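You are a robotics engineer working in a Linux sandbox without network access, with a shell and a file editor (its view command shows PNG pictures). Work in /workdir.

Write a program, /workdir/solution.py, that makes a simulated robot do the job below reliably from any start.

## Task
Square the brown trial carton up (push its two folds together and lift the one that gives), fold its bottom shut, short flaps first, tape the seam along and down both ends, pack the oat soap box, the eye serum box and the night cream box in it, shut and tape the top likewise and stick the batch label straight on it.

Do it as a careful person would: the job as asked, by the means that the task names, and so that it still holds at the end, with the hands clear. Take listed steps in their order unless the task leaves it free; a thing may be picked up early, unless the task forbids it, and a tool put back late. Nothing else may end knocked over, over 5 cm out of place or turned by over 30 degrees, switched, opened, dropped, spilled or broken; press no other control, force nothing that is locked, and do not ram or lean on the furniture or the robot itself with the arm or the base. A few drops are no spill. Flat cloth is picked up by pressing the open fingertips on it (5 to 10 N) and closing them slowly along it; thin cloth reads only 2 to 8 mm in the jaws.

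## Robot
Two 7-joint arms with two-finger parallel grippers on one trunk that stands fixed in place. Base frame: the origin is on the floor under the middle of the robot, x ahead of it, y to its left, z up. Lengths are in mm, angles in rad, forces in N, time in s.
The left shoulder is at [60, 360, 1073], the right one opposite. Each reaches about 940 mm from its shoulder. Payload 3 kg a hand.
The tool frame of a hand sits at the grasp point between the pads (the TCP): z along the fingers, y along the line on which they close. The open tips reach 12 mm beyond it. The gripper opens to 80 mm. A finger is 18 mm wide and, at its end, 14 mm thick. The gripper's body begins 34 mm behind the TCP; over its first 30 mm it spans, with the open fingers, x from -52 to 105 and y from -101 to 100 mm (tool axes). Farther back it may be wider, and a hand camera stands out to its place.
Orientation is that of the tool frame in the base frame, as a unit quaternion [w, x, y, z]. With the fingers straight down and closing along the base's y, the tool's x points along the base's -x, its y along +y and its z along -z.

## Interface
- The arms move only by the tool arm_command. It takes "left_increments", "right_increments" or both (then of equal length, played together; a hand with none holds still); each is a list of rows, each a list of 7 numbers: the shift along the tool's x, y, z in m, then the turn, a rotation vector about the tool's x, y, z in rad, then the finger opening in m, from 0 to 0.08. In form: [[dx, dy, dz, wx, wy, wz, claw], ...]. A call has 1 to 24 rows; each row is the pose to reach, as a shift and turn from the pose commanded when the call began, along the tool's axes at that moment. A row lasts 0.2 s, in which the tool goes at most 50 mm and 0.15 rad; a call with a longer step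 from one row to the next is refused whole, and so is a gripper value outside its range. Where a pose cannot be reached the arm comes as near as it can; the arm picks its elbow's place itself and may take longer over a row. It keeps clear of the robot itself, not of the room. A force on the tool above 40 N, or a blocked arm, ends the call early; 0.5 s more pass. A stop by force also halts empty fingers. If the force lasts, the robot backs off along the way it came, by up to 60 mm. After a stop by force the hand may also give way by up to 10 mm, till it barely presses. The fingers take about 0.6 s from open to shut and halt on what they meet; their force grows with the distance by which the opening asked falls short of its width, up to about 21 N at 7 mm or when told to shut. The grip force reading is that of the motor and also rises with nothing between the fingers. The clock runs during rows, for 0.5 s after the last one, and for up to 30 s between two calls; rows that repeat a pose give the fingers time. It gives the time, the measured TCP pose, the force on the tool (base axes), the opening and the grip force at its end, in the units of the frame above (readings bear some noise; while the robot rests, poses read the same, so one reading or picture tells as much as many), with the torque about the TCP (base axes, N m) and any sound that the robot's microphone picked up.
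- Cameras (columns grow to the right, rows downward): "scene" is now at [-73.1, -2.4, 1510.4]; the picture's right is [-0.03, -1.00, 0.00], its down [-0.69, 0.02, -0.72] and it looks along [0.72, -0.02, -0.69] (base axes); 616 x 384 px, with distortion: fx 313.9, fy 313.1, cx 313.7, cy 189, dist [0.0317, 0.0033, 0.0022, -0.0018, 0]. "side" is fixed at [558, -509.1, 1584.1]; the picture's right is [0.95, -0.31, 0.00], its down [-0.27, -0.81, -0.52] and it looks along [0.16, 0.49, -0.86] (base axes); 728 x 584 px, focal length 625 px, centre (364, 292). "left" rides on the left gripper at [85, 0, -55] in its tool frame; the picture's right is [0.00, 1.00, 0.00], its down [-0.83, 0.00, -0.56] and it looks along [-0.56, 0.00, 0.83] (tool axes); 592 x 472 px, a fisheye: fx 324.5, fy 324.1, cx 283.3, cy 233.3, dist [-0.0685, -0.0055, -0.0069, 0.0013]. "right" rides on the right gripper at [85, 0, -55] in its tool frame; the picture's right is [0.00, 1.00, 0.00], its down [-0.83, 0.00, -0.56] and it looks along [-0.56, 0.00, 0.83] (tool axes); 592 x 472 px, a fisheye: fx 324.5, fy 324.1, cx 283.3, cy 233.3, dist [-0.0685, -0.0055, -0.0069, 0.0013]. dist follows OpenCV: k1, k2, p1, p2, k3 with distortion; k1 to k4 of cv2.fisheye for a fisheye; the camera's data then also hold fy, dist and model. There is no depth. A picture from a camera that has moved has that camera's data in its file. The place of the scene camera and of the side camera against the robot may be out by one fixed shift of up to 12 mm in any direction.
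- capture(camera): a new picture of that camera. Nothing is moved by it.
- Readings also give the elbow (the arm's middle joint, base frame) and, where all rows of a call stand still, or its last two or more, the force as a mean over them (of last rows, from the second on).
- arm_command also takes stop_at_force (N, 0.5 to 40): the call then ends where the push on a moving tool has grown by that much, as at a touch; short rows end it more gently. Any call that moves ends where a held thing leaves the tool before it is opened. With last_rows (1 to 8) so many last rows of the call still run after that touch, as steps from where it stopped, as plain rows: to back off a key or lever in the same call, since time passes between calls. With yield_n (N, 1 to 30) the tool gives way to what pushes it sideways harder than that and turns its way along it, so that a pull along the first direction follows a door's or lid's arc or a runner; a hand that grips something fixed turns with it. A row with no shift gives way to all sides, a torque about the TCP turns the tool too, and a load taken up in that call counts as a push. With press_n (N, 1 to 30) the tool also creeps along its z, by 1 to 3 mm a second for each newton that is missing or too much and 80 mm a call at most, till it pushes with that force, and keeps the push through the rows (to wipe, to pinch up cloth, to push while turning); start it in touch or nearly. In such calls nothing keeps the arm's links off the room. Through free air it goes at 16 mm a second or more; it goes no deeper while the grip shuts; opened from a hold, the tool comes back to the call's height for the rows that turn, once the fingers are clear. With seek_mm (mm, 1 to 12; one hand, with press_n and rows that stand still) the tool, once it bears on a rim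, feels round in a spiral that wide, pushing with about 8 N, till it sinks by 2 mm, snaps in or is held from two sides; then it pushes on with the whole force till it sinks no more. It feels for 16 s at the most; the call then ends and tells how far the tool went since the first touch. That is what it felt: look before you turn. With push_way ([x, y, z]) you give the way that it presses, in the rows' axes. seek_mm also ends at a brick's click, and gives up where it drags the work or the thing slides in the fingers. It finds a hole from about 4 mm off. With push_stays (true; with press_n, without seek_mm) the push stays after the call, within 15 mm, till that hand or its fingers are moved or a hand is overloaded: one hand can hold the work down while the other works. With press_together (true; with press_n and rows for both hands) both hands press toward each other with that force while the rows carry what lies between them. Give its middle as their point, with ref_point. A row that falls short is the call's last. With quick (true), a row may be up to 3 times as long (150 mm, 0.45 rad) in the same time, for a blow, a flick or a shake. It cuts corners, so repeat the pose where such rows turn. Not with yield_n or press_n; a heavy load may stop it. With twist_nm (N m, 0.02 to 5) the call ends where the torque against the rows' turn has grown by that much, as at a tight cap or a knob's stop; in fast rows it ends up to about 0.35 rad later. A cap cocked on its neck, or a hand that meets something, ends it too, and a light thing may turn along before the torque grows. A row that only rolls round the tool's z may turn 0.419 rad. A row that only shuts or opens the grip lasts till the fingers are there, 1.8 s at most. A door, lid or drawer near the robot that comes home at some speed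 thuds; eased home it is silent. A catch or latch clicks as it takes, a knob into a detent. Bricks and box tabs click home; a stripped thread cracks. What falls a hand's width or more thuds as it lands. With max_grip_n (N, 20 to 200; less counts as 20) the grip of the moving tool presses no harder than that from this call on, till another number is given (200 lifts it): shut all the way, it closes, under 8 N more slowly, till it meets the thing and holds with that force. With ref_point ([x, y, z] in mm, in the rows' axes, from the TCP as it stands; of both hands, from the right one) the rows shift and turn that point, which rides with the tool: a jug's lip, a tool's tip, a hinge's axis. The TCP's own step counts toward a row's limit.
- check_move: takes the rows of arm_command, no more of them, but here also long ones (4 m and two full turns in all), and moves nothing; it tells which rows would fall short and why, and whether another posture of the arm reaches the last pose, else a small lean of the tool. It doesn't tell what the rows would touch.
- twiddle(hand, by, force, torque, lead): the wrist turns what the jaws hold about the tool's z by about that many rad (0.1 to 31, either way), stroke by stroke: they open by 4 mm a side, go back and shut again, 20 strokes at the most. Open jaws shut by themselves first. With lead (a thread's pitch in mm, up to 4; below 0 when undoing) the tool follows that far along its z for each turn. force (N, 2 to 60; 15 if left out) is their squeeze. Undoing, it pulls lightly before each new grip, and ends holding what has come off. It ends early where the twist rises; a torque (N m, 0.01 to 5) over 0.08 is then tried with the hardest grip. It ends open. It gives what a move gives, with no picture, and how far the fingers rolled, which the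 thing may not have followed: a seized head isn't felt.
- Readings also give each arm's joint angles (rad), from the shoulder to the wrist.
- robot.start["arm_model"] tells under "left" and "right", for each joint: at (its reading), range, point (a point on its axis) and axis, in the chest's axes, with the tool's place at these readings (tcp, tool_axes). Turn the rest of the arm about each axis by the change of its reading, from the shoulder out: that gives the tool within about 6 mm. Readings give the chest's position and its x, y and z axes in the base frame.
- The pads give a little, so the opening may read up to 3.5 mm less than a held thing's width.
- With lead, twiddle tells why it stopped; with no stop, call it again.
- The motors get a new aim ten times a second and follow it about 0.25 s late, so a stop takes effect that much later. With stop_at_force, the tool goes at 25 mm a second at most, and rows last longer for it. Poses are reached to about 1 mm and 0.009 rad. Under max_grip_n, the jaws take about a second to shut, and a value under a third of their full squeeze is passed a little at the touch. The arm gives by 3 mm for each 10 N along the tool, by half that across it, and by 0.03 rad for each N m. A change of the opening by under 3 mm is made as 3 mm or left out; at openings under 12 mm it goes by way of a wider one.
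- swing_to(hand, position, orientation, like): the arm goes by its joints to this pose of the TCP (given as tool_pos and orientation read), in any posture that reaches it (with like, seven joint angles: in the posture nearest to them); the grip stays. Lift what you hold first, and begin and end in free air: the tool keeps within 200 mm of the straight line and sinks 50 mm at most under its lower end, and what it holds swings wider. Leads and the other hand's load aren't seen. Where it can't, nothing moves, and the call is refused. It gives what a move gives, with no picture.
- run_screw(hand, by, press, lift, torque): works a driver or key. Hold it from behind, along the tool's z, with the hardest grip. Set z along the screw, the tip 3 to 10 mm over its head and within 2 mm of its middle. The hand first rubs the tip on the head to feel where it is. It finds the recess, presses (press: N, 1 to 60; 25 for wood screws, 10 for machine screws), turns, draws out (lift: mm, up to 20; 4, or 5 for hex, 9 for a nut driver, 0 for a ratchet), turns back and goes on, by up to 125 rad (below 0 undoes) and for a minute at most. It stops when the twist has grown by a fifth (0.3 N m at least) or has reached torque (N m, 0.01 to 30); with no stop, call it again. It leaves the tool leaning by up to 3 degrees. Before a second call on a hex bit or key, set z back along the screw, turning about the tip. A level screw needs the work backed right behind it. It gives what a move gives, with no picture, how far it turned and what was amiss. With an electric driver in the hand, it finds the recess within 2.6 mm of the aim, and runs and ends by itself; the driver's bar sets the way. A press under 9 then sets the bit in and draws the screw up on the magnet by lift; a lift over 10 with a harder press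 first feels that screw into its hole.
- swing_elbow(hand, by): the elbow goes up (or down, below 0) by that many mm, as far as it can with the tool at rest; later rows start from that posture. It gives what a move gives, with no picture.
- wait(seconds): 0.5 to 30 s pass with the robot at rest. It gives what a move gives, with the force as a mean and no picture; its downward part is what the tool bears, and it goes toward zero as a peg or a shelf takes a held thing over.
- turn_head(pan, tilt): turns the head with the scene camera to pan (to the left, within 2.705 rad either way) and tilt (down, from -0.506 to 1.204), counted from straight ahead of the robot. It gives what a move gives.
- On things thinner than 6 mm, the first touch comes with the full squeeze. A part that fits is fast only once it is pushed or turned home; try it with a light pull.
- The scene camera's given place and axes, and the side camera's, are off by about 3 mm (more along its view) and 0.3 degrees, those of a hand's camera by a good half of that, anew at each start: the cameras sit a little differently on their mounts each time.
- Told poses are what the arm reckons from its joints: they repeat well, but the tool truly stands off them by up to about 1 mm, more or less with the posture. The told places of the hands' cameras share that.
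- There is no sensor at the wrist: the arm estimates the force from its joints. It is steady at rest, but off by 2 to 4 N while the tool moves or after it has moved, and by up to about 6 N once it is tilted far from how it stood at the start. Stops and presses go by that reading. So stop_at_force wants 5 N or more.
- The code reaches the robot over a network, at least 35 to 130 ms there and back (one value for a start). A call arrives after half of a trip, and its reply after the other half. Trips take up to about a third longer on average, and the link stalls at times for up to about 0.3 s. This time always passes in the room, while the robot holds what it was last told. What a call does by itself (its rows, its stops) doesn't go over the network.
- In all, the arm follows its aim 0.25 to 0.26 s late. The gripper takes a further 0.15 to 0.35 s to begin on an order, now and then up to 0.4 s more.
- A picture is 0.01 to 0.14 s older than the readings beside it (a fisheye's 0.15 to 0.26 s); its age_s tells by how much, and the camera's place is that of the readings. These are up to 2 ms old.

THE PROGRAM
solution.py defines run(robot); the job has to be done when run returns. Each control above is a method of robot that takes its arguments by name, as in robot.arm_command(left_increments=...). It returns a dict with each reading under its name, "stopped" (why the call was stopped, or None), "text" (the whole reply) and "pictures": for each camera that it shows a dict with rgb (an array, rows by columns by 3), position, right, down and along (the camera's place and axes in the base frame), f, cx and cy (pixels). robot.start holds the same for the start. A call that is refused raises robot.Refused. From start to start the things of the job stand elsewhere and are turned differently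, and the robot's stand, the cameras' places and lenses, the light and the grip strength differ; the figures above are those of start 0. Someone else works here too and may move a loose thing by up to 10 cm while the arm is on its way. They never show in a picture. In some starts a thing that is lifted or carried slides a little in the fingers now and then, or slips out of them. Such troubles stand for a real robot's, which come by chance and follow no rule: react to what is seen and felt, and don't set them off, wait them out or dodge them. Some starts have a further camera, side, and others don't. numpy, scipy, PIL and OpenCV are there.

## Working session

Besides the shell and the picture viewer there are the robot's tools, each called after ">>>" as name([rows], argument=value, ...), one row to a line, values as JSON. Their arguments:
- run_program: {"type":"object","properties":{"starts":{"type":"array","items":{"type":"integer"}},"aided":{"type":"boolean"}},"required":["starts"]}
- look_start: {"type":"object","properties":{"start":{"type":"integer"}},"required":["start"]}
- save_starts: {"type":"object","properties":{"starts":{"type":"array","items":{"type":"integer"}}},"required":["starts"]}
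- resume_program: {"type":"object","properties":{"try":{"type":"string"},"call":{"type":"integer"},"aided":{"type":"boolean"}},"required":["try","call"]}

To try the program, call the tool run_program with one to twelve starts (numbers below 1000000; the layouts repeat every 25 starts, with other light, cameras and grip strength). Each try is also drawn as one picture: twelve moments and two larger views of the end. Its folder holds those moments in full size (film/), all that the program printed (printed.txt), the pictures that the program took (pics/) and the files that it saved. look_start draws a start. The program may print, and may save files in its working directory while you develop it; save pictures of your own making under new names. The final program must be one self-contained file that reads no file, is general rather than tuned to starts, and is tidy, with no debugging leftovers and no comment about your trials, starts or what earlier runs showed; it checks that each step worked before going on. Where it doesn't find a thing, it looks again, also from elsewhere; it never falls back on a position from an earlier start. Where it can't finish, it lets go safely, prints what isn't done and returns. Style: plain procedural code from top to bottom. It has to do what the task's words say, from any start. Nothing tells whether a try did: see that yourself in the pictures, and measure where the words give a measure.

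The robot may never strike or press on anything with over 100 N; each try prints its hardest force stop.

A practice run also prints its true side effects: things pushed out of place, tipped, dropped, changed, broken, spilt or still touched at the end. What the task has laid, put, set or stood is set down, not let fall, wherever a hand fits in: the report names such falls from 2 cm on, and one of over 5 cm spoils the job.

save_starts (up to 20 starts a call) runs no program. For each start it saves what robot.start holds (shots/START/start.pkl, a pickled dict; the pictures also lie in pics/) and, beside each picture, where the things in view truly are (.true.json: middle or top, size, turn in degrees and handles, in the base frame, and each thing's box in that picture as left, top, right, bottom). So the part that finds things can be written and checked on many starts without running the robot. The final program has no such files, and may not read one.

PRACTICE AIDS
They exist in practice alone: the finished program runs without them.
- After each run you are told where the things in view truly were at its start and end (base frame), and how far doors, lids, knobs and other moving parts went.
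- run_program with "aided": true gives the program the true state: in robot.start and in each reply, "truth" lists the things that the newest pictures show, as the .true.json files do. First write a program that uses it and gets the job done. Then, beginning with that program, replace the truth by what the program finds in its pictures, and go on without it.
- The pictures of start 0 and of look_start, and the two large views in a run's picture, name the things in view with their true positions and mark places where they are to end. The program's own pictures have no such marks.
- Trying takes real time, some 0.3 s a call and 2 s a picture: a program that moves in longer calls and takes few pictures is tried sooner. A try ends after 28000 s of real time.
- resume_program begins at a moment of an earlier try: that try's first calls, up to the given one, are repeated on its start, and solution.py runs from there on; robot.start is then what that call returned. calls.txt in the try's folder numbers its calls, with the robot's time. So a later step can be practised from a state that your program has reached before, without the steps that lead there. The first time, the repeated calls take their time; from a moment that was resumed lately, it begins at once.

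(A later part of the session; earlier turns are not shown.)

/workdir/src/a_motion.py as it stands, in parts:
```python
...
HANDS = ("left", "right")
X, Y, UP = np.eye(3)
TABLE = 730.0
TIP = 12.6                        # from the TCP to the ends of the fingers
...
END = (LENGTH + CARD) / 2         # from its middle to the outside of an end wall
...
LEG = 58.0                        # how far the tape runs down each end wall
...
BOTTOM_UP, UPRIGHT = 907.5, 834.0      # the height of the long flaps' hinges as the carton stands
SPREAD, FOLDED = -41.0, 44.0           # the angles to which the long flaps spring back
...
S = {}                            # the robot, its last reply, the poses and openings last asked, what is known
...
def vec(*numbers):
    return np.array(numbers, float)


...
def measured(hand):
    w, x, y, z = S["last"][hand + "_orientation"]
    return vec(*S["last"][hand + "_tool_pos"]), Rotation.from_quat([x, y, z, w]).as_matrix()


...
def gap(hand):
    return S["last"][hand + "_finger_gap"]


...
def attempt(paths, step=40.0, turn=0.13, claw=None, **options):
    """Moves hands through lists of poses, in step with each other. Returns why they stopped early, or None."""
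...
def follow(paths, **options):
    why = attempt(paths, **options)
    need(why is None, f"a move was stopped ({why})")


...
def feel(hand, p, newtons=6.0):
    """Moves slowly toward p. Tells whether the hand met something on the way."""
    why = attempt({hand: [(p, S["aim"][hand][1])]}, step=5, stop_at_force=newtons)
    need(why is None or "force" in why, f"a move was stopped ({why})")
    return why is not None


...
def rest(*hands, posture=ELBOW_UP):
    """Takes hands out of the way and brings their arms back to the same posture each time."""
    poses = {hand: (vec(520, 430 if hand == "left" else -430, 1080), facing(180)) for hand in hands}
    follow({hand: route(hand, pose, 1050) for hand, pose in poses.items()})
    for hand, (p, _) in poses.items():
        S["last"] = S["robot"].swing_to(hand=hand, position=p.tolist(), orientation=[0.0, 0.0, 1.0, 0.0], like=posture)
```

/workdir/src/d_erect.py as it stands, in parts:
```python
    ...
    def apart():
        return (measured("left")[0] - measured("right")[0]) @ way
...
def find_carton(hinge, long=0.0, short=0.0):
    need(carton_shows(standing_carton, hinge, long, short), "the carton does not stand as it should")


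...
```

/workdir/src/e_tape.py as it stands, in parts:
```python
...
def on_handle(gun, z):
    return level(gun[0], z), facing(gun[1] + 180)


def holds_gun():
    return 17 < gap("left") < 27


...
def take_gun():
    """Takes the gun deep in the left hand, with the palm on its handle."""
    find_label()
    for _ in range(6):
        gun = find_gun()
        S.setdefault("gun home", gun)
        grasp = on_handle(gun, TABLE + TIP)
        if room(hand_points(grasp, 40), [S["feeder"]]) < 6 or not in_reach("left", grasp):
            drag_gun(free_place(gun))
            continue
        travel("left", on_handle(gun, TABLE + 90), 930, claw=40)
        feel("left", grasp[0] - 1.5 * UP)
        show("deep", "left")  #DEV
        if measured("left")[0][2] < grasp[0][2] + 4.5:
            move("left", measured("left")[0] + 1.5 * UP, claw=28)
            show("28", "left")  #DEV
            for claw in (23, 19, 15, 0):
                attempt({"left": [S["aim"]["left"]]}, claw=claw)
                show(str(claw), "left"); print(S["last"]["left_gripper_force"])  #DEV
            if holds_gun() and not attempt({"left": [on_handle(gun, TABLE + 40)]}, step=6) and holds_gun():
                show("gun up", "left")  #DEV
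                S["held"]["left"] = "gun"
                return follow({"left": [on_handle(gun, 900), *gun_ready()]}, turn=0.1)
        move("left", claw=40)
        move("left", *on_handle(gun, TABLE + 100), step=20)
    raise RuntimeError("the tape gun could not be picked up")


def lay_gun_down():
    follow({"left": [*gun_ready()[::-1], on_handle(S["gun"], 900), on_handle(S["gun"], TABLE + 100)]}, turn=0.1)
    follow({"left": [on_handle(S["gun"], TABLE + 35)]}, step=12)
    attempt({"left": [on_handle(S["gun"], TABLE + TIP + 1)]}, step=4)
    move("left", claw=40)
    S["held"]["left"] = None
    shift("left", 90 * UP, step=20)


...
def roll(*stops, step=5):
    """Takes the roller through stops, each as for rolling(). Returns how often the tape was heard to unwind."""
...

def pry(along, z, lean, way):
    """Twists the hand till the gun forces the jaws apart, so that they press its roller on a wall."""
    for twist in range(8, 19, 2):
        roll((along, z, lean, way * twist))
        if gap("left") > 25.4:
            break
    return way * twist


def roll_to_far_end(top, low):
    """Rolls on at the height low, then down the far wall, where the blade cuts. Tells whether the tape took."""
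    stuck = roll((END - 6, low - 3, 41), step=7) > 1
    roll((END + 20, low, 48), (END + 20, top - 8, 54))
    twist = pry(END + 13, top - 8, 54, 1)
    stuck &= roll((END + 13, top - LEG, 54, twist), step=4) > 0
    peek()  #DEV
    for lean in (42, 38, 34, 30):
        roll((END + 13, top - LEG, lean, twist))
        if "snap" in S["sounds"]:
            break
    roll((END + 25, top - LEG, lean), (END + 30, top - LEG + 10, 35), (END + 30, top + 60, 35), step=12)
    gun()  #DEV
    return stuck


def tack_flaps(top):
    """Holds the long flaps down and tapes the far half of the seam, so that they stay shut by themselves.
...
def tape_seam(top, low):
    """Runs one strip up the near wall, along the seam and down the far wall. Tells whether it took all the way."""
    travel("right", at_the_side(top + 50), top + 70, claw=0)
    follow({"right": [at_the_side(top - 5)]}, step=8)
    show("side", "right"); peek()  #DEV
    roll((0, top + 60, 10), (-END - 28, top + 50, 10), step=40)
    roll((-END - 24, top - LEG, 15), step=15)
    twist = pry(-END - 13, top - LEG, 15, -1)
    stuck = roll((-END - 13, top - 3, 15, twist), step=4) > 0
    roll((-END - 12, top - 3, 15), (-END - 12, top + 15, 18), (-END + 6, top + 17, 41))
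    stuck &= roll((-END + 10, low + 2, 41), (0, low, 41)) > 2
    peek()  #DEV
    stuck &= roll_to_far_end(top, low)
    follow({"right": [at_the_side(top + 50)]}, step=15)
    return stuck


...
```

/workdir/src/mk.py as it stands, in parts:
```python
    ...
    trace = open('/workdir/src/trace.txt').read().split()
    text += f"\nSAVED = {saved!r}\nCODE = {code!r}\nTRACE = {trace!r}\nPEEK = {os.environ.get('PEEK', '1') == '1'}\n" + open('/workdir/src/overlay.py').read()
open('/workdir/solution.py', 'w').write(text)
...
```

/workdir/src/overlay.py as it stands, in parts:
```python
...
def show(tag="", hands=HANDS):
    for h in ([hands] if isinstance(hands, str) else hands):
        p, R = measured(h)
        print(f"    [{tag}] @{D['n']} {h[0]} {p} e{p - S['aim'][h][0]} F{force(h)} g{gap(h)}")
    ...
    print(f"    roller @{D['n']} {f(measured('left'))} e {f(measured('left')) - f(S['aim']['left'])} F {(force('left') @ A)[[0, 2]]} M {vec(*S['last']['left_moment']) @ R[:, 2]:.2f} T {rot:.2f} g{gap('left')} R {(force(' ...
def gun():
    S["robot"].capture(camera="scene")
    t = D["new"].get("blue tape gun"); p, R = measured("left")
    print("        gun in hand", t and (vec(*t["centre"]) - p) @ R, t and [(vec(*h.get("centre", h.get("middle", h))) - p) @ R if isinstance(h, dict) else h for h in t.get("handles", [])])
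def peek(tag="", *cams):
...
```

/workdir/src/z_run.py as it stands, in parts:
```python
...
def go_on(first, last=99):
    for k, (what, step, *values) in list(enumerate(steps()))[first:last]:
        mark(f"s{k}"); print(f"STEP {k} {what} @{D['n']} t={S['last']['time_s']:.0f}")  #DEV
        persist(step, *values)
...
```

```bash
cd /workdir; ./lg | cut -c1-150 | sed 's/ R \[[^]]*\]//; s/| inside.*//' | tail -150
```

```text
STEP 8 tape the bottom @193 t=415
> take_gun @193 t=415
    white [698.2 450.8 176.3] 0.95 ([713.0, 453.0, 805.0], -94.0, 0)
    white [706.3 454.3 175.6] 0.95 ([713.0, 453.0, 805.0], -94.0, 0)
    gun [706.7 588.4  10.7] 0.82 None
    gun [717.  594.9  10.6] 0.93 ([764.0, 619.0, 759.0], 10.0, 0)
    [nip] @208 l [716.6 594.7 777.9] e[-0.4 -0.2 -0.1] F[-0.5  0.9  2.9] g21.8
    gun [709.3 636.   10.8] 0.94 ([756.0, 660.0, 759.0], 10.0, 0)
    [deep] @216 l [709.7 636.1 742.6] e[0.4 0.1 1.5] F[-0.9  0.   4.7] g40.7
    [28] @217 l [709.6 636.3 744.3] e[-0.1  0.2  0.2] F[-0.4  0.7  3.4] g27.8
    [23] @218 l [709.7 636.1 744.3] e[0.  0.  0.2] F[-0.4 -0.4  2.9] g22.9
0.0
    [19] @219 l [709.7 636.1 744.3] e[0.  0.  0.2] F[-0.5  0.4  2.9] g22.2
20.3
    [15] @220 l [709.6 636.  744.3] e[-0.1 -0.1  0.2] F[-0.2  1.5  1.1] g21.8
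39.8
    [0] @221 l [709.6 636.  744.2] e[-0.1 -0.1  0.1] F[1.6 1.8 0.3] g21.8
39.2
    [gun up] @222 l [709.2 635.5 769.9] e[-0.1 -0.5 -0.1] F[ 1.8 -0.8 -4. ] g21.8
    fit [651.1  55.2  35.9] 0.977
    T  @228 bb=43 bw=92 fb=45 ft=2 lb=88 lw=88 rb=90 rw=88 | mid [653.5  56.  856. ] az 36.1 
> tack_flaps @228 t=472
    [hold] @230 r [588.    8.7 921.9] e[ 1.5  0.3 10.4] F[-1.5 -0.8 16.3] g68.5
    T  @231 bb=90 bw=92 fb=90 lb=90 lw=88 rb=90 rw=88 | mid [653.5  55.  856.5] az 36.1 
    roller @233 [ 21.6   0.  928.9] e [-0.5  0.  -0.2] F [ 1.4 -6.3] M 0.39 T 0.01 g21.8 
    roller @234 [ 20.   -0.2 921.3] e [-2.1 -0.2  2.2] F [-0.3 -1.4] M -0.07 T -0.31 g21.8 
    roller @235 [ 19.8   0.2 921.1] e [-4.3  0.2  5. ] F [ 1.5 -0.2] M -0.49 T -0.77 g21.8 rip
    roller @236 [ 97.    0.  918.8] e [-7.2  0.   8.1] F [0.  5.1] M -1.17 T -1.25 g22.2 rip
    roller @237 [131.5  -0.2 903.5] e [ 1.4 -0.2 -0.4] F [ 1.6 -6.7] M 0.20 T 0.23 g21.8 rip
    roller @238 [114.8   2.1 922.7] e [ 9.3  2.1 -1.9] F [14.5 -1.3] M 1.45 T 1.07 g22.6 rip
    roller @239 [100.6   0.1 929.5] e [-1.   0.1 -0.5] F [ 1.1 -6.7] M 0.15 T 0.02 g22.9 
    roller @240 [ 97.7  -0.6 935.4] e [-0.1 -0.6 -0.4] F [ 2.1 -6. ] M 0.28 T 0.09 g22.6 
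    roller @241 [ 93.7  -0.4 942.5] e [-0.6 -0.4  1. ] F [ 2.1 -4.3] M 0.30 T -0.00 g22.6 
    roller @242 [ 90.3   0.1 947.5] e [-0.7  0.1  0.1] F [ 1.4 -6. ] M 0.28 T 0.04 g22.6 
    roller @243 [ 87.4  -1.2 953.5] e [-0.4 -1.2  0.1] F [ 2.  -4.5] M 0.34 T 0.07 g22.6 
    roller @244 [ 83.7  -1.1 915.6] e [-4.2 -1.1 12.1] F [2.6 2.9] M -1.34 T -1.59 g22.2 rip
    T  @245 bb=90 bw=92 fb=90 lb=90 lw=88 rb=90 rw=88 | mid [653.5  56.  856. ] az 36.1 
    roller @246 [ 71.7  -1.8 906.1] e [-6.5 -1.8 12.3] F [4.3 3.2] M -1.42 T -1.80 g23.3 rip
    roller @247 [ 68.1  -1.3 902.4] e [-7.5 -1.3 12.2] F [2.2 3.7] M -1.40 T -1.77 g24.1 rip
    roller @248 [ 65.1  -1.7 899.7] e [-8.  -1.7 13.3] F [2.2 6.7] M -1.68 T -1.90 g24.4 
    roller @249 [ 61.8  -1.7 896.2] e [-9.3 -1.7 13.8] F [3.6 8.8] M -1.73 T -2.04 g25.2 rip
    roller @250 [140.   -1.  970.2] e [-0.4 -1.  -0.1] F [ 1.  -5.1] M 0.20 T 0.15 g22.6 rip
        gun in hand [-58.4  14.9  -7.2] [[849.0, 199.0, 1173.0]]
    T tacked @253 bb=90 fb=90 lb=91 lw=88 rb=91 rw=88 | mid [653.5  55.  856. ] az 36.1 
> tape_seam @253 t=514
    [side] @255 r [689.4   0.4 923.1] e[ 0.9 -0.7 10.2] F[-4.5 -0.5 19.5] g0.0
    T  @256 bb=90 fb=90 lb=91 lw=88 rb=91 rw=88 | mid [653.5  55.  856. ] az 36.1 
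   ** 257 heard: snap
    roller @257 [-141.6   -0.3  959.6] e [ 0.2 -0.3  0.6] F [ 1.2 -4.7] M -0.01 T -0.01 g22.2 snap
    roller @258 [-137.6   -0.1  850.9] e [ 0.7 -0.1 -0.2] F [ 1.1 -5.9] M 0.08 T 0.15 g22.2 
    roller @259 [-111.8   -0.7  850.5] e [-11.6  -0.7   0.2] F [-6.7 -3.9] M -1.33 T -1.36 g22.6 
    roller @260 [-105.3   -0.8  849.9] e [-11.8  -0.8  -0.8] F [-4.8 -7.1] M -1.40 T -1.44 g23.3 
    roller @261 [-99.1  -0.6 850.2] e [-12.4  -0.6  -1.1] F [-5.5 -4.2] M -1.56 T -1.49 g24.1 
    roller @262 [-93.7  -0.9 850.6] e [-13.7  -0.9  -1.5] F [-6.2 -4. ] M -1.61 T -1.70 g24.4 
    roller @263 [-87.3  -0.9 851.1] e [-14.   -0.9  -2.1] F [-4.9 -5.5] M -1.67 T -1.64 g25.2 
    roller @264 [-81.6  -1.4 852. ] e [-14.9  -1.4  -2.5] F [-7.4 -4.1] M -1.64 T -1.79 g25.9 
    roller @265 [-81.2  -0.9 906.5] e [-14.5  -0.9  -3.1] F [-6.1 -5.8] M -1.58 T -1.77 g25.9 
    roller @267 [-109.3   -0.2  927.4] e [ 0.6 -0.2 -0.3] F [ 1.8 -4.5] M 0.33 T 0.11 g21.8 
    roller @268 [-10.6  -0.8 923.4] e [-7.8 -0.8  9.7] F [-1.1  5.1] M -1.29 T -1.57 g22.6 
    T  @269 bb=90 fb=90 lb=90 lw=88 rb=91 rw=88 | mid [654.  55. 856.] az 36.3 
    roller @270 [ 96.3  -0.3 920.9] e [-7.8 -0.3 10.1] F [0.5 6.2] M -1.11 T -1.61 g22.9 
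    roller @271 [124.5  -0.5 914.3] e [-5.6 -0.5 10.4] F [3.6 6.1] M -1.27 T -1.54 g23.3 
    roller @272 [104.8  -0.1 926.2] e [-0.7 -0.1  1.7] F [ 2.2 -3.5] M 0.01 T -0.28 g21.8 
    roller @273 [102.   -0.9 930.4] e [ 0.4 -0.9  0.3] F [ 3.2 -5.5] M 0.35 T 0.04 g21.8 
    roller @274 [ 98.3  -1.  935.2] e [ 0.5 -1.  -0.5] F [ 2.6 -5.3] M 0.28 T 0.14 g21.8 
    roller @275 [ 93.9  -1.  942.5] e [-0.4 -1.   1. ] F [ 1.4 -7. ] M 0.41 T 0.01 g21.8 
    roller @276 [ 90.3  -0.9 948.4] e [-0.7 -0.9  1. ] F [ 1.7 -4.5] M 0.33 T -0.10 g21.8 
    roller @277 [ 88.7  -0.6 953.1] e [ 0.8 -0.6 -0.3] F [ 1.2 -6.4] M 0.34 T 0.18 g21.8 
    roller @278 [ 84.5  -0.9 916.1] e [-3.4 -0.9 12.7] F [4.3 3.6] M -1.24 T -1.59 g22.6 
    T  @279 bb=90 fb=90 lb=90 lw=88 rb=91 rw=88 | mid [654.  55. 856.] az 36.3 
    roller @280 [ 72.9  -0.6 906.3] e [-5.3 -0.6 12.5] F [3.7 4.5] M -1.22 T -1.74 g23.7 
    roller @281 [ 68.1  -1.5 902.8] e [-7.5 -1.5 12.7] F [2.  4.3] M -1.29 T -1.91 g24.4 
    roller @282 [ 65.2  -1.5 899.3] e [-8.  -1.5 12.9] F [4.  5.7] M -1.40 T -1.96 g25.2 
    roller @283 [ 62.4  -1.6 895.5] e [-8.7 -1.6 13.1] F [5.9 7.3] M -1.67 T -2.08 g25.9 
    roller @284 [141.5  -0.7 970.7] e [ 1.1 -0.7  0.5] F [ 2.1 -6.1] M 0.25 T 0.12 g22.6 
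        gun in hand [-69.2  13.6  -6.9] [[846.0, 196.0, 1166.0]]
> tape_seam @286 t=573
    [side] @288 r [689.1   0.8 923.2] e[ 0.6 -0.3 10.3] F[-5.9 -1.8 20.7] g0.0
    T  @289 bb=90 fb=90 lb=90 lw=88 rb=91 rw=88 | mid [653.5  55.  856. ] az 36.1 
    roller @290 [-142.9    0.6  959.4] e [-1.   0.6  0.4] F [ 2.3 -4.6] M 0.13 T -0.09 g22.2 
    roller @291 [-138.7    0.1  852.4] e [-0.4  0.1  1.3] F [ 3.6 -5.9] M 0.15 T -0.08 g22.2 
    roller @292 [-112.7   -0.5  850.4] e [-12.5  -0.5   0.1] F [-5.3 -6.8] M -1.11 T -1.44 g22.6 
    roller @293 [-106.7   -1.1  850.6] e [-13.3  -1.1  -0.1] F [-6.1 -6.7] M -1.25 T -1.59 g22.9 
    roller @294 [-100.7   -0.7  849.8] e [-14.   -0.7  -1.5] F [-4.3 -7. ] M -1.40 T -1.74 g23.7 
    roller @295 [-93.7  -1.1 850.4] e [-13.7  -1.1  -1.8] F [-5.2 -4.9] M -1.46 T -1.74 g24.1 
    roller @296 [-87.5  -0.8 851.5] e [-14.2  -0.8  -1.8] F [-7.  -4.5] M -1.51 T -1.68 g24.8 
    roller @297 [-80.7  -1.1 852.1] e [-14.   -1.1  -2.5] F [-5.5 -4.7] M -1.65 T -1.86 g25.5 
    roller @298 [-80.3   0.6 906.8] e [-13.6   0.6  -2.8] F [-6.9 -5.5] M -1.48 T -1.73 g25.5 
    roller @300 [-108.7   -0.3  927.5] e [ 1.1 -0.3 -0.2] F [ 1.3 -6.3] M 0.53 T 0.11 g21.8 
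    roller @301 [-10.8  -2.1 923.6] e [-8.  -2.1  9.8] F [1.1 4.6] M -1.23 T -1.49 g23.7 
    T  @302 bb=90 fb=90 lb=90 lw=88 rb=91 rw=88 | mid [654.5  55.5 856. ] az 35.9 
    roller @303 [ 96.2  -1.1 921.2] e [-8.  -1.1 10.5] F [-0.1  5. ] M -1.45 T -1.61 g24.1 
    roller @304 [124.1  -0.2 913.6] e [-6.  -0.2  9.7] F [2.4 4. ] M -1.14 T -1.47 g24.1 
    roller @305 [103.8  -0.3 927.8] e [-1.7 -0.3  3.3] F [ 2.1 -1.1] M -0.25 T -0.55 g22.2 
    roller @306 [101.9  -0.3 930.6] e [ 0.3 -0.3  0.5] F [ 0.6 -4.3] M 0.30 T -0.07 g21.8 
    roller @307 [ 97.9  -0.5 936.3] e [ 0.1 -0.5  0.6] F [ 1.3 -6.4] M 0.56 T 0.06 g21.8 
    roller @308 [ 94.8  -0.4 942.1] e [ 0.5 -0.4  0.6] F [ 0.6 -6.4] M 0.44 T 0.06 g21.8 
    roller @309 [ 91.7  -0.4 946.6] e [ 0.7 -0.4 -0.8] F [ 2.  -3.3] M 0.38 T 0.21 g21.8 
    roller @310 [ 88.6  -0.4 954. ] e [ 0.8 -0.4  0.6] F [ 2.3 -5.6] M 0.42 T 0.12 g21.8 
    roller @311 [ 84.   -1.2 915.7] e [-3.9 -1.2 12.3] F [1.7 3. ] M -1.35 T -1.61 g22.6 
    T  @312 bb=90 fb=90 lb=90 lw=88 rb=91 rw=88 | mid [654.5  55.5 856. ] az 35.9 
    roller @313 [ 71.7  -0.8 906.3] e [-6.5 -0.8 12.5] F [2.7 3.5] M -1.51 T -1.85 g24.1 
    roller @314 [ 68.4  -1.5 902.5] e [-7.1 -1.5 12.3] F [4.7 5. ] M -1.52 T -1.86 g24.8 
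    roller @315 [ 64.4  -0.5 899.6] e [-8.7 -0.5 13.3] F [5.5 3.5] M -1.48 T -2.11 g25.5 
    roller @316 [ 62.1  -1.6 895.5] e [-8.9 -1.6 13.1] F [3.  5.1] M -1.53 T -2.04 g26.3 
    roller @317 [141.3  -0.3 970.3] e [ 0.9 -0.3  0. ] F [ 2.5 -4.8] M 0.22 T 0.26 g22.6 
        gun in hand [-79.4  14.7  -4.8] [[841.0, 191.0, 1157.0]]
    TROUBLE tape_shut the tape does not take all the way
DEV EXC 319     return step(*values)
  File "solution.py", line 1320, in tape_shut
    need(tape_seam(top, low) or tape_seam(top, low), "the tape does not take all the way")
    ~~~~^^^^^^^^^^^^^^^^^^^^^^^^^^^^^^^^^^^^^^^^^^^^^^^^^^^^^^^^^^^^^^^^^^^^^^^^^^^^^^^^^^
  File "solution.py", line 168, in need
    raise RuntimeError(trouble)
RuntimeError: the tape does not take all the way

END @319 t=628.3 real=341
```

```bash
cd /workdir/src; python3 - <<'E'
s=open('e_tape.py').read()
s=s.replace('measured("left")[0] + 1.5 * UP, claw=28','measured("left")[0] + RAISE * UP, claw=28')
s=s.replace('''            for claw in (23, 19, 15, 0):
''','''            for claw in (19, 0):
''')
s=s.replace('''                show("gun up", "left")  #DEV''','''                show("gun up", "left"); gun_in_hand()  #DEV''')
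s=s.replace("    gun()  #DEV","    gun_in_hand()  #DEV")
i=s.index('def pry('); j=s.index('def roll_to_far_end')
s=s[:i]+'''def leverage():
    """The moment in N m with which the gun tries to turn in the jaws."""
    return vec(*S["last"]["left_moment"]) @ measured("left")[1][:, 2]


def pry(along, z, lean, moment):
    """Twists the hand till the roller presses on a wall with that moment, or the gun forces the jaws far apart."""
    idle = leverage()
    for twist in np.sign(moment) * np.arange(2, 19, 2):
        roll((along, z, lean, twist))
        if gap("left") > 25.4 or (leverage() - idle) / moment > 1:
            break
    return twist


'''+s[j:]
s=s.replace('''(END + 20, top - 8, 54))
    twist = pry(END + 13, top - 8, 54, 1)''','''(END + 20, top - 18, 54))
    twist = pry(END + 13, top - 18, 54, 0.8)''')
s=s.replace("twist = pry(-END - 13, top - LEG, 15, -1)","twist = pry(-END - 13, top - LEG, 15, -1.15)")
open('e_tape.py','w').write(s)
s=open('overlay.py').read()
s=s.replace("def gun():","def gun_in_hand():").replace('''t and [(vec(*h.get("centre", h.get("middle", h))) - p) @ R if isinstance(h, dict) else h for h in t.get("handles", [])])''','''t and [(vec(*h) - p) @ R for h in t.get("handles", [])])''')
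open('overlay.py','w').write(s)
E
cat > /tmp/code.py <<'E'
for RAISE in (1.5, 0.0):
    take_gun(); gun_in_hand()
    if RAISE: lay_gun_down()
top=BOTTOM_UP+1.5
find_carton(BOTTOM_UP, FOLDED, 90)
low=tack_flaps(top)
print(tape_seam(top,low))
lay_gun_down()
rest(*HANDS)
go_on(9)
E
./mk.py dev "$(cat /tmp/code.py)" 066_start7 s8
```

```text
resume 066_start7 call 193
```

>>> resume_program(try="066_start7", call=193, aided=true)

```text
start 7: the program ran to its end; ended at 1038 s after 276 calls; force stops 1, the hardest at 40 N; side effects: none; picture: runs/068_start7/film.png
truly, at the start (base frame, mm): brown trial carton middle [714.0, 208.0, 732.0], turned -89.0 degrees; oat soap box middle [626.0, -235.0, 745.0], turned -31.0 degrees; brown trial carton inside top [669.0, 207.0, 808.0], turned -89.0 degrees; eye serum box middle [840.0, -171.0, 747.0], turned -99.0 degrees; night cream box middle [629.0, -118.0, 750.0], turned -146.0 degrees; batch label middle [713.0, 453.0, 805.0], turned -94.0 degrees; brown trial carton left bottom flap middle [628.0, 241.0, 738.0], turned to 0.0 degrees (shut 90.0, open 0.0); brown trial carton front bottom flap middle [625.0, 206.0, 732.0], turned to 0.0 degrees (shut 90.0, open 0.0); brown trial carton left wall middle [713.0, 243.0, 738.0], turned to 2.0 degrees (shut 90.0, open 0.0); label feeder middle [739.0, 451.0, 767.0], turned -94.0 degrees; brown trial carton back bottom flap middle [628.0, 56.0, 741.0], turned to 0.0 degrees (shut 90.0, open 0.0); brown trial carton left top flap middle [798.0, 245.0, 738.0], turned to 0.0 degrees (shut 90.0, open 0.0); brown trial carton front top flap middle [803.0, 210.0, 732.0], turned to 0.0 degrees (shut 90.0, open 0.0); brown trial carton back wall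 middle [717.0, 59.0, 741.0], turned to 178.0 degrees (shut 90.0, open 0.0)
truly, at the end (base frame, mm): brown trial carton middle [704.0, -5.0, 782.0], turned -142.0 degrees; eye serum box middle [640.0, 72.0, 786.0], turned -51.0 degrees; batch label middle [713.0, 453.0, 805.0], turned -94.0 degrees; blue tape gun middle [739.0, 539.0, 776.0], turned -1.0 degrees; label feeder middle [739.0, 451.0, 767.0], turned -94.0 degrees
truly, parts that move: brown trial carton left bottom flap turns from 90 (shut) to 0 (open) degrees: 0 at the start, 0 to 90.2 on the way, 89.9 at the end; brown trial carton front bottom flap turns from 90 (shut) to 0 (open) degrees: 0 at the start, 0 to 90.3 on the way, 90.1 at the end; brown trial carton left wall turns from 90 (shut) to 0 (open) degrees: 2 at the start, 2 to 88.1 on the way, 88 at the end; brown trial carton back bottom flap turns from 90 (shut) to 0 (open) degrees: 0 at the start, 0 to 90.3 on the way, 90.2 at the end; brown trial carton left top flap turns from 90 (shut) to 0 (open) degrees: 0 at the start, 0 to 150 on the way, 88.3 at the end; brown trial carton front top flap turns from 90 (shut) to 0 (open) degrees: 0 at the start, -74.7 to 79.9 on the way, 43.9 at the end; brown trial carton back wall turns from 90 (shut) to 0 (open) degrees: 178 at the start, 91.9 to 178 on the way, 92 at the end; brown trial carton right bottom flap turns from 90 (shut) to 0 (open) degrees: 90.5 at the start, 89.9 to 90.5 on the way, 89.9 at the end

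END @469 t=1038.0 real=708
```

```bash
cd /workdir; ./lg | cut -c1-150 | sed 's/ R \[[^]]*\]//; s/| inside.*//' | grep -v "white\|  gun \[" | tail -170
```

```text
> take_gun @193 t=415
    [nip] @208 l [716.9 594.4 778. ] e[-0.2 -0.5  0. ] F[-0.5 -1.   1.2] g21.8
    [deep] @216 l [709.6 636.7 742.4] e[0.3 0.5 1.3] F[-0.9  0.8  4. ] g40.7
    [28] @217 l [709.5 636.8 743.3] e[-0.1  0.1 -0.6] F[-1.   1.4  2.6] g27.8
    [19] @218 l [709.6 636.4 743.4] e[ 0.  -0.3 -0.5] F[-0.8  0.4  1.9] g22.2
19.4
    [0] @219 l [709.6 636.4 743.4] e[ 0.  -0.3 -0.5] F[-0.8  0.6  2. ] g22.2
39.9
    [gun up] @220 l [708.9 635.6 769.7] e[-0.4 -0.6 -0.3] F[ 0.1  0.3 -3. ] g21.8
        gun in hand [-50.2  17.4 -15.3] [array([ 42.6,   0.3, -16.3])]
        gun in hand [-50.8  17.1 -14.9] [array([ 42.6,  -0.3, -16.1])]
> lay_gun_down @224 t=462
> take_gun @230 t=476
    [deep] @238 l [709.1 637.2 742.6] e[-0.   0.1  0. ] F[-0.5  0.3  2.4] g40.0
    [28] @239 l [709.1 637.2 742.6] e[0. 0. 0.] F[-0.4  0.   2.1] g28.1
    [19] @240 l [709.4 637.1 742.9] e[ 0.3 -0.1  0.3] F[ 0.7 -0.9  1.8] g21.8
15.9
    [0] @241 l [709.3 637.1 742.9] e[ 0.2 -0.1  0.3] F[ 1.8 -0.2  2.4] g21.8
40.0
    [gun up] @242 l [708.9 636.9 770.3] e[-0.2 -0.2  0.3] F[ 0.   2.  -2.5] g21.8
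        gun in hand [-50.2  16.7 -16. ] [array([ 42.9,  -0.6, -16.4])]
        gun in hand [-51.7  17.  -17.4] [array([ 42.5,  -0.3, -16.6])]
    fit [651.4  55.3  35.9] 0.977
    T  @250 bb=43 bw=92 fb=45 ft=2 lb=88 lw=88 rb=90 rw=88 | mid [653.5  56.  856. ] az 36.1 
> tack_flaps @250 t=512
    [hold] @252 r [588.1   9.4 922. ] e[ 1.3  0.8 10.5] F[-3.7 -1.4 17.2] g68.8
    T  @253 bb=90 bw=92 fb=90 lb=90 lw=88 rb=90 rw=88 | mid [653.5  55.  856. ] az 36.1 
    roller @255 [ 22.8  -0.3 928.6] e [ 0.7 -0.3 -0.5] F [ 1.2 -5.4] M 0.19 T 0.12 g21.8 
    roller @256 [ 20.8   0.2 921.5] e [-1.3  0.2  2.3] F [ 2.4 -1. ] M -0.06 T -0.19 g21.8 rip
    roller @257 [ 97.5  -0.  920.7] e [-6.7 -0.   6.9] F [0.5 3.7] M -0.82 T -1.26 g21.8 rip rip
    roller @258 [130.6  -0.3 893.3] e [ 0.5 -0.3 -0.6] F [ 1.9 -4.9] M 0.17 T 0.12 g21.8 rip
    roller @259 [125.6   1.4 895.2] e [ 7.2  1.4 -3.6] F [ 8.6 -4.8] M 1.20 T 1.04 g22.2 rip
    roller @260 [125.1   1.8 855.9] e [ 6.7  1.8 -2.9] F [ 8.6 -4.9] M 1.23 T 0.96 g22.2 rip
    T  @261 bb=90 bw=92 fb=90 lb=90 lw=88 rb=90 rw=88 | mid [653.5  55.  856. ] az 36.1 
    roller @262 [123.6   1.1 854.3] e [ 6.1  1.1 -2.4] F [ 6.5 -4.7] M 1.13 T 0.78 g22.6 
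   ** 263 heard: snap
    roller @263 [124.2   1.4 854.8] e [ 6.8  1.4 -1.2] F [ 9.1 -5.4] M 1.24 T 0.75 g22.2 snap
    roller @264 [140.2  -0.1 970.5] e [-0.2 -0.1  0.2] F [ 2.9 -7.5] M 0.29 T 0.10 g22.6 
        gun in hand [-51.8  15.5 -17.1] [array([ 42.4,   0.9, -15.6])]
    T tacked @267 bb=90 fb=90 lb=90 lw=88 rb=90 rw=88 | mid [653.5  55.  856. ] az 36.1 
> tape_seam @267 t=545
    [side] @269 r [690.3   0.7 923.3] e[ 1.5 -0.5 10.4] F[-3.5  0.  17.2] g0.0
    T  @270 bb=90 fb=90 lb=90 lw=88 rb=90 rw=88 | mid [654.  55. 856.] az 36.3 
    roller @271 [-142.2    0.4  959.1] e [-0.3  0.4  0.1] F [ 2.7 -5.7] M 0.14 T -0.04 g22.2 
    roller @272 [-136.7    0.1  851.4] e [1.6 0.1 0.3] F [ 2.8 -5. ] M 0.09 T 0.03 g22.2 
    roller @273 [-124.3   -0.7  850.7] e [-3.7 -0.7  0.1] F [-1.6 -4.5] M -0.41 T -0.46 g21.8 
    roller @274 [-122.6   -0.4  850.5] e [-8.9 -0.4  0.2] F [-4.9 -6. ] M -0.98 T -1.04 g22.2 
    roller @275 [-118.3   -0.4  850.1] e [-11.3  -0.4  -0. ] F [-4.3 -3.1] M -1.34 T -1.42 g22.2 
    roller @276 [-116.8    0.4  904.5] e [-9.8  0.4 -0.7] F [-3.3 -4.4] M -1.13 T -1.34 g22.2 rip rip
    roller @278 [-108.9   -0.1  927.8] e [ 0.9 -0.1  0.1] F [ 2.8 -7.5] M 0.27 T 0.13 g21.8 
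    roller @279 [ -7.1   0.5 922.2] e [-4.2  0.5  5.5] F [2.7 3.1] M -0.77 T -0.93 g21.8 rip rip rip
    T  @280 bb=90 fb=90 lb=90 lw=88 rb=90 rw=88 | mid [654.5  55.5 856. ] az 35.9 
    roller @281 [ 97.6   0.5 920.4] e [-6.6  0.5  6.6] F [1.9 7. ] M -1.01 T -1.13 g22.2 rip rip rip
    roller @282 [130.1  -0.9 894.5] e [ 0.  -0.9  0.6] F [ 1.3 -7.1] M 0.24 T -0.05 g21.8 rip rip
    roller @283 [123.9   1.9 896.9] e [ 5.5  1.9 -1.9] F [ 7.  -4.9] M 1.02 T 0.75 g22.2 
    roller @284 [120.7   2.3 900.8] e [ 6.7  2.3 -3.1] F [ 8.  -5.9] M 1.11 T 1.00 g22.2 
    roller @285 [120.5   0.5 861.3] e [ 6.6  0.5 -2.6] F [ 7.4 -5.7] M 1.07 T 0.88 g22.2 rip
    T  @286 bb=90 fb=90 lb=90 lw=88 rb=90 rw=88 | mid [649.   53.5 856. ] az 37.9 
    roller @287 [118.6  -0.  858.6] e [ 6.5 -0.  -2.1] F [ 7.3 -6.5] M 1.02 T 0.83 g22.6 
   ** 288 heard: snap
    roller @288 [118.7   1.  858.8] e [ 7.1  1.  -0.7] F [ 9.3 -3.8] M 0.97 T 0.70 g22.2 snap
    roller @289 [140.1  -0.2 970.3] e [-0.3 -0.2  0. ] F [ 2.6 -6. ] M 0.27 T -0.01 g22.6 
        gun in hand [-52.9  16.  -16.4] [array([ 41.6,   1.4, -17.1])]
True
> lay_gun_down @291 t=595
STEP 9 slide the carton clear @301 t=619
    fit [650.5  55.6  37.5] 0.977
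    T  @305 bb=90 bw=92 fb=90 lb=90 lw=88 rb=90 rw=88 | mid [648.5  53.5 856. ] az 37.7 
    [vice] @312 l [747.6 133.1 895.6] e[2.3 4.7 0.5] F[7.3 9.3 1.4] g70.3
    [vice] @312 r [553.6 -19.  895. ] e[-2.  -1.9 -0.1] F[-8.  -7.1  1.4] g69.9
    T  @313 bb=90 bw=92 fb=90 lb=90 lw=88 rb=90 rw=88 | mid [650.5  57.5 856.5] az 39.2 
    [slid] @314 l [705.5 122.1 895.3] e[0.5 2.6 0.2] F[-2.2  9.5  4.5] g70.3
    [slid] @314 r [ 707.  -124.6  894.4] e[ 2.  -5.1 -0.7] F[ 1.  -8.3 -0.8] g69.9
    T  @315 bb=90 bw=92 fb=90 lb=90 lw=88 rb=90 rw=88 | mid [706.  -1. 856.] az 92.0 
    fit [707.    0.9  91.4] 0.974
    T  @323 bb=90 bw=92 fb=90 lb=90 lw=88 rb=90 rw=88 | mid [705.5  -0.5 856. ] az 91.8 
STEP 10 turn it upright @323 t=680
> tumble @323 t=680
    [clasp 113.6] @327 l [662.7 127.6 869. ] e[0.4 3.8 0.5] F[-1.3  8.7  3. ] g50.0
    [clasp 113.6] @327 r [ 668.9 -128.4  868.5] e[ 0.7 -4.5  0. ] F[-0.4 -8.9 -2.5] g49.6
    [turned] @329 l [718.1  80.2 870.8] e[1.1 3.  0.9] F[1.4 6.8 0.1] g50.0
    [turned] @329 r [ 717.8 -174.9  868.9] e[ 0.8 -3.7 -1. ] F[-0.5 -6.  -2.1] g49.6
    T  @330 bb=90 bw=92 fb=90 lb=90 lw=88 rb=90 rw=88 | mid [706.  -48.5 829.5] az 90.5 
    [down] @331 l [717.7  80.7 849.9] e[ 0.7  3.5 -0. ] F[0.4 6.8 1.4] g50.3
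    [down] @331 r [ 717.7 -174.8  849.5] e[ 0.7 -3.6 -0.4] F[-0.6 -5.5 -3.5] g49.6
    fit [706.8 -44.8  90.3] 0.976
    T  @339 fb=90 lw=88 rb=90 rw=88 | mid [706.5 -49.  808.5] az 90.3 
> tumble @339 t=721
    [clasp 113.8] @343 l [679.2  81.5 850.3] e[0.6 4.3 1. ] F[3.  6.6 0. ] g50.0
    [clasp 113.8] @343 r [ 680.5 -173.6  848.9] e[ 0.7 -4.3 -0.4] F[-2.2 -8.7  0.6] g49.6
    [turned] @345 l [747.1  81.6 829.6] e[ 0.8  4.  -0.7] F[ 4.1  7.  -2.1] g50.3
    [turned] @345 r [ 746.2 -174.6  829.7] e[-0.1 -3.  -0.6] F[-3.2 -6.4 -2.6] g49.6
    T  @346 bb=90 bw=92 fb=90 lw=88 rb=90 rw=88 | mid [706.  -48.5 799.5] az 90.0 
    [down] @347 l [748.2  80.9 812.3] e[1.9 3.3 2. ] F[2.  6.9 2.2] g50.0
    [down] @347 r [ 746.5 -175.3  810.5] e[ 0.2 -3.7  0.2] F[-3.7 -7.  -1.4] g49.6
    fit [705.9 -47.7  90.3] 0.981
    T  @355 bw=92 
STEP 11 bring the carton within reach @355 t=763
    fit [705.6 -47.1  90.3] 0.978
    T  @358 bw=92 
> slide_by_flap @358 t=766
    [flap] @361 r [629.2 -47.3 901.7] e[ 0.1  0.2 -0.3] F[-1.2 -0.8 -2.3] g3.3
    fit [654.9  55.5  36.5] 0.979
    T  @368 bw=92 rw=88 
STEP 12 spread its long flaps @368 t=789
    T spread @378 bb=90 bt=-41 bw=92 fb=90 ft=-40 lb=90 lw=88 rw=88 | mid [655.   54.5 782. ] az 36.5 
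    fit [654.4  55.4  37.9] 0.972
    T  @385 bt=-41 bw=92 ft=-40 rw=88 
STEP 13 pack the oat soap box @385 t=843
    fit [654.4  55.3  37.9] 0.972
    T  @388 bt=-41 bw=92 ft=-40 rw=88 
> take_box @388 t=846
    box oat soap box (array([ 606.6, -359.4]), 180, 52.0) true ([607.0, -360.0, 745.0], 0.0, 0)
    grip 29.6
> stow @395 t=861
    [over] @398 r [639.8  73.9 795.4] e[ 0.2 -0.3  0.4] F[-1.8 -0.6 -2.3] g50.0
    [set] @399 r [639.7  74.  765. ] e[ 0.1 -0.2  0. ] F[-1.4  0.8 -0.5] g50.0
STEP 14 pack the night cream box @401 t=880
    fit [654.3  55.   37.9] 0.973
    T  @405 bt=-41 bw=92 ft=-40 rw=88 
> take_box @405 t=891
    box night cream box (array([ 694.7, -359.5]), 90, 52.0) true ([695.0, -360.0, 750.0], -180.0, 0)
    grip 22.7
> stow @412 t=905
    [over] @414 r [670.9  32.8 809.6] e[-0.6 -0.1 -0.4] F[-1.  -1.1 -2.2] g48.8
    [set] @415 r [671.7  33.2 780.2] e[0.2 0.3 0.2] F[ 0.8 -1.8 -2.1] g48.8
STEP 15 pack the eye serum box @417 t=920
    fit [654.5  55.   38.2] 0.973
    T  @420 bt=-41 bw=92 ft=-40 rw=88 
> take_box @420 t=924
    box eye serum box (array([ 791.5, -360. ]), 180, 34.0) true ([793.0, -360.0, 747.0], -180.0, 0)
    grip 30.3
> stow @427 t=938
    [over] @430 r [642.3  70.2 837.4] e[ 0.2 -0.5 -0.6] F[-1.9  0.9 -2.4] g32.2
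    [set] @431 r [642.1  70.3 808.5] e[-0.  -0.4  0. ] F[-1.5  0.9 -0.4] g32.2
STEP 16 fold the top's short flaps @433 t=956
    [deep] @441 l [723.5 106.1 814.1] e[-1.5 -4.2  3.5] F[-2.8 -5.5  7.8] g0.0
    [deep] @441 r [584.9   1.5 813.9] e[0.9 1.8 3.3] F[1.4 4.  2.2] g0.0
    T  @442 bb=90 bt=-52 bw=92 fb=90 ft=-51 lt=150 lw=88 rb=90 rt=153 rw=88 | mid [655.  54. 782.] az 36.7 
    T shorts @444 bb=90 bt=-41 bw=92 fb=90 ft=-40 lt=88 lw=88 rb=90 rt=90 rw=88 | mid [654.5  54.5 782. ] az 37.7 
STEP 17 fold the top's long flaps @444 t=988
    [long] @449 l [625.6  90.5 853.7] e[ 1.1 -2.7  6.4] F[ 3.9 -1.7 13.6] g0.0
    [long] @449 r [682.3  19.7 853.2] e[-2.2  2.9  5.9] F[-6.   1.4  7.9] g0.0
    T  @450 bb=90 bt=78 bw=92 fb=90 ft=80 lt=89 lw=88 rb=90 rt=90 rw=88 | mid [654.5  54.  782. ] az 37.9 
    T longs @452 bb=90 bt=43 bw=92 fb=90 ft=44 lt=88 lw=88 rb=90 rt=90 rw=88 | mid [654.5  54.  782. ] az 37.9 
STEP 18 tape the top @455 t=1017
> take_gun @455 t=1017
   !! 463 stopped in row 16 (left hand): the force on the tool passed its limit at 40 N (the readings are from after the stop); the commanded pose is 
    [deep] @463 l [711.5 637.9 742.5] e[0. 0. 0.] F[0.2 0.6 1.4] g40.0
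    [28] @464 l [711.5 637.9 742.5] e[0. 0. 0.] F[0.3 0.7 0.8] g28.1
    [19] @465 l [711.4 637.5 742.5] e[-0.1 -0.4  0. ] F[-0.2 -1.2  1.5] g21.8
16.0
    [0] @466 l [711.4 637.4 742.5] e[-0.1 -0.5  0. ] F[-1.4 -1.8  2.8] g21.8
39.9
    [gun up] @467 l [709.9 638.  769.4] e[-0.9 -0.3 -0.6] F[ 1.2  0.2 -0.7] g21.8
        gun in hand [-50.6  16.9 -16.8] [array([ 42.9,  -0.3, -16.5])]
   ** 469 heard: thud
   !! 469 stopped in row 8 (left hand): the held thing left the tool; the commanded pose is now the measured one
    TROUBLE tape_shut a move was stopped (stopped in row 8 (left hand): the held thing left the tool; the commanded pose is now the measured one)
DEV EXC 469     return follow({"left": [on_handle(gun, 900), *gun_ready()]}, turn=0.1)
  File "solution.py", line 223, in follow
    need(why is None, f"a move was stopped ({why})")
    ~~~~^^^^^^^^^^^^^^^^^^^^^^^^^^^^^^^^^^^^^^^^^^^^
  File "solution.py", line 168, in need
    raise RuntimeError(trouble)
RuntimeError: a move was stopped (stopped in row 8 (left hand): the held thing left the tool; the commanded pose is now the measured one)

END @469 t=1038.0 real=708
```

```bash
cd /workdir; tail -5 runs/068_start7/joints.txt | cut -c1-100; grep -n "^22[0-3] \|^24[2-5] " runs/068_start7/joints.txt | cut -c1-100; ls runs/068_start7/film; tail -4 runs/068_start7/calls.txt
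```

```text
464 arm_command [711.5 637.9 742.5] [-20  55  -4  84   5  41 -14] [ 346  470 1185] | [ 519.8 -430.9 
465 arm_command [711.4 637.5 742.5] [-20  55  -4  84   5  41 -14] [ 346  470 1186] | [ 519.8 -430.9 
466 arm_command [711.4 637.4 742.5] [-20  55  -4  84   5  41 -14] [ 346  470 1185] | [ 519.8 -430.9 
467 arm_command [709.9 638.  769.4] [-20  52  -4  86   5  43 -14] [ 339  468 1204] | [ 519.9 -430.7 
469 arm_command [683.2 544.4 990.2] [-13  22  -4 101   2  57  -7] [ 248  409 1336] | [ 519.6 -431.2 
22:220 arm_command [708.9 635.6 769.7] [-19  51  -5  87   6  42 -15] [ 340  463 1206] | [ 519.7 -430
23:222 arm_command [ 634.7  382.9 1126. ] [-13  26  -3  79  37 113  42] [ 266  413 1321] | [ 519.9 -
24:223 arm_command [ 619.8  340.  1149.9] [-18  15  -3 110  78 108  79] [ 214  415 1356] | [ 520.1 -
40:242 arm_command [708.9 636.9 770.3] [-19  52  -5  86   6  43 -15] [ 340  463 1205] | [ 519.9 -430
41:244 arm_command [ 634.6  383.2 1126.6] [-13  26  -3  79  37 113  42] [ 265  412 1322] | [ 519.8 -
42:245 arm_command [ 620.   339.5 1149.9] [-18  15  -4 110  78 108  79] [ 213  414 1356] | [ 520.  -
00_411s.png
01_425s.png
02_454s.png
03_496s.png
04_534s.png
05_575s.png
06_626s.png
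07_695s.png
08_771s.png
09_902s.png
10_1001s.png
11_1038s.png
466 1034.1 s arm_command
467 1035.7 s arm_command
468 1035.7 s capture
469 1038.0 s arm_command
```

View /workdir/runs/068_start7/film.png

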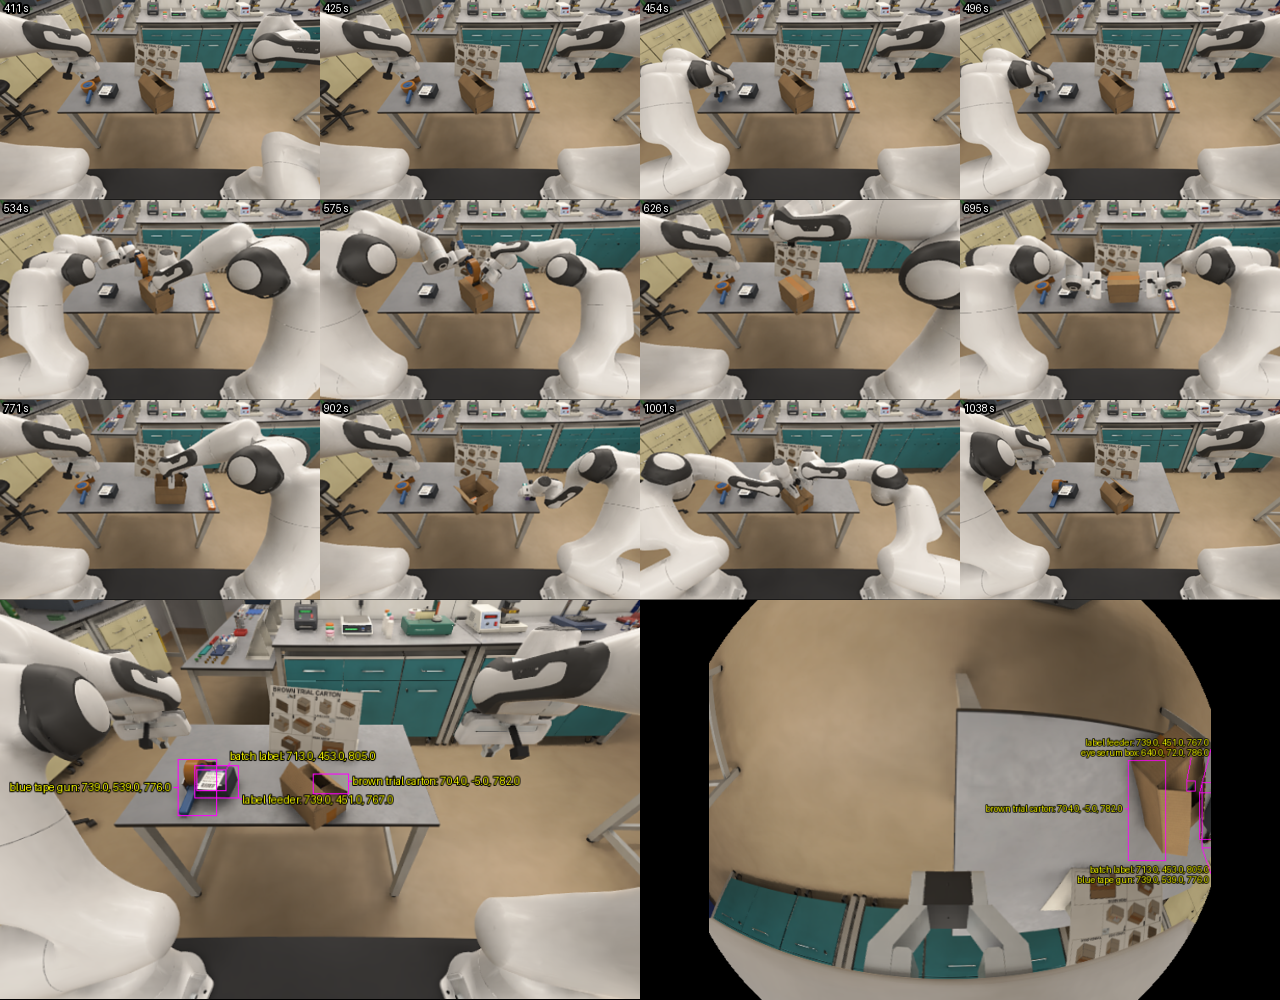

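```bash
cd /workdir/src; python3 - <<'E'
s=open('e_tape.py').read()
i=s.index('        feel("left", grasp[0] - 1.5 * UP)'); j=s.index('            if holds_gun() and not attempt({"left": [on_handle(gun, TABLE + 40)]}')
s=s[:i]+'''        if not feel("left", grasp[0] + 6 * UP):
            attempt({"left": [grasp]}, step=1.2)
            show("deep", "left")  #DEV
            for claw in (28, 19, 0):
                attempt({"left": [S["aim"]["left"]]}, claw=claw)
'''+s[j:]
s=s.replace("grasp = on_handle(gun, TABLE + TIP)","grasp = on_handle(gun, TABLE + TIP + 0.6)")
s=s.replace('''    follow({"left": [on_handle(S["gun"], TABLE + 35)]}, step=12)
    attempt({"left": [on_handle(S["gun"], TABLE + TIP + 1)]}, step=4)''','''    follow({"left": [on_handle(S["gun"], TABLE + 35)]}, step=12)
    attempt({"left": [on_handle(S["gun"], TABLE + TIP + 1.5)]}, step=2)''')
open('e_tape.py','w').write(s)
E
./mk.py dev "go_on(18)" 068_start7 s18
```

```text
resume 068_start7 call 455
```

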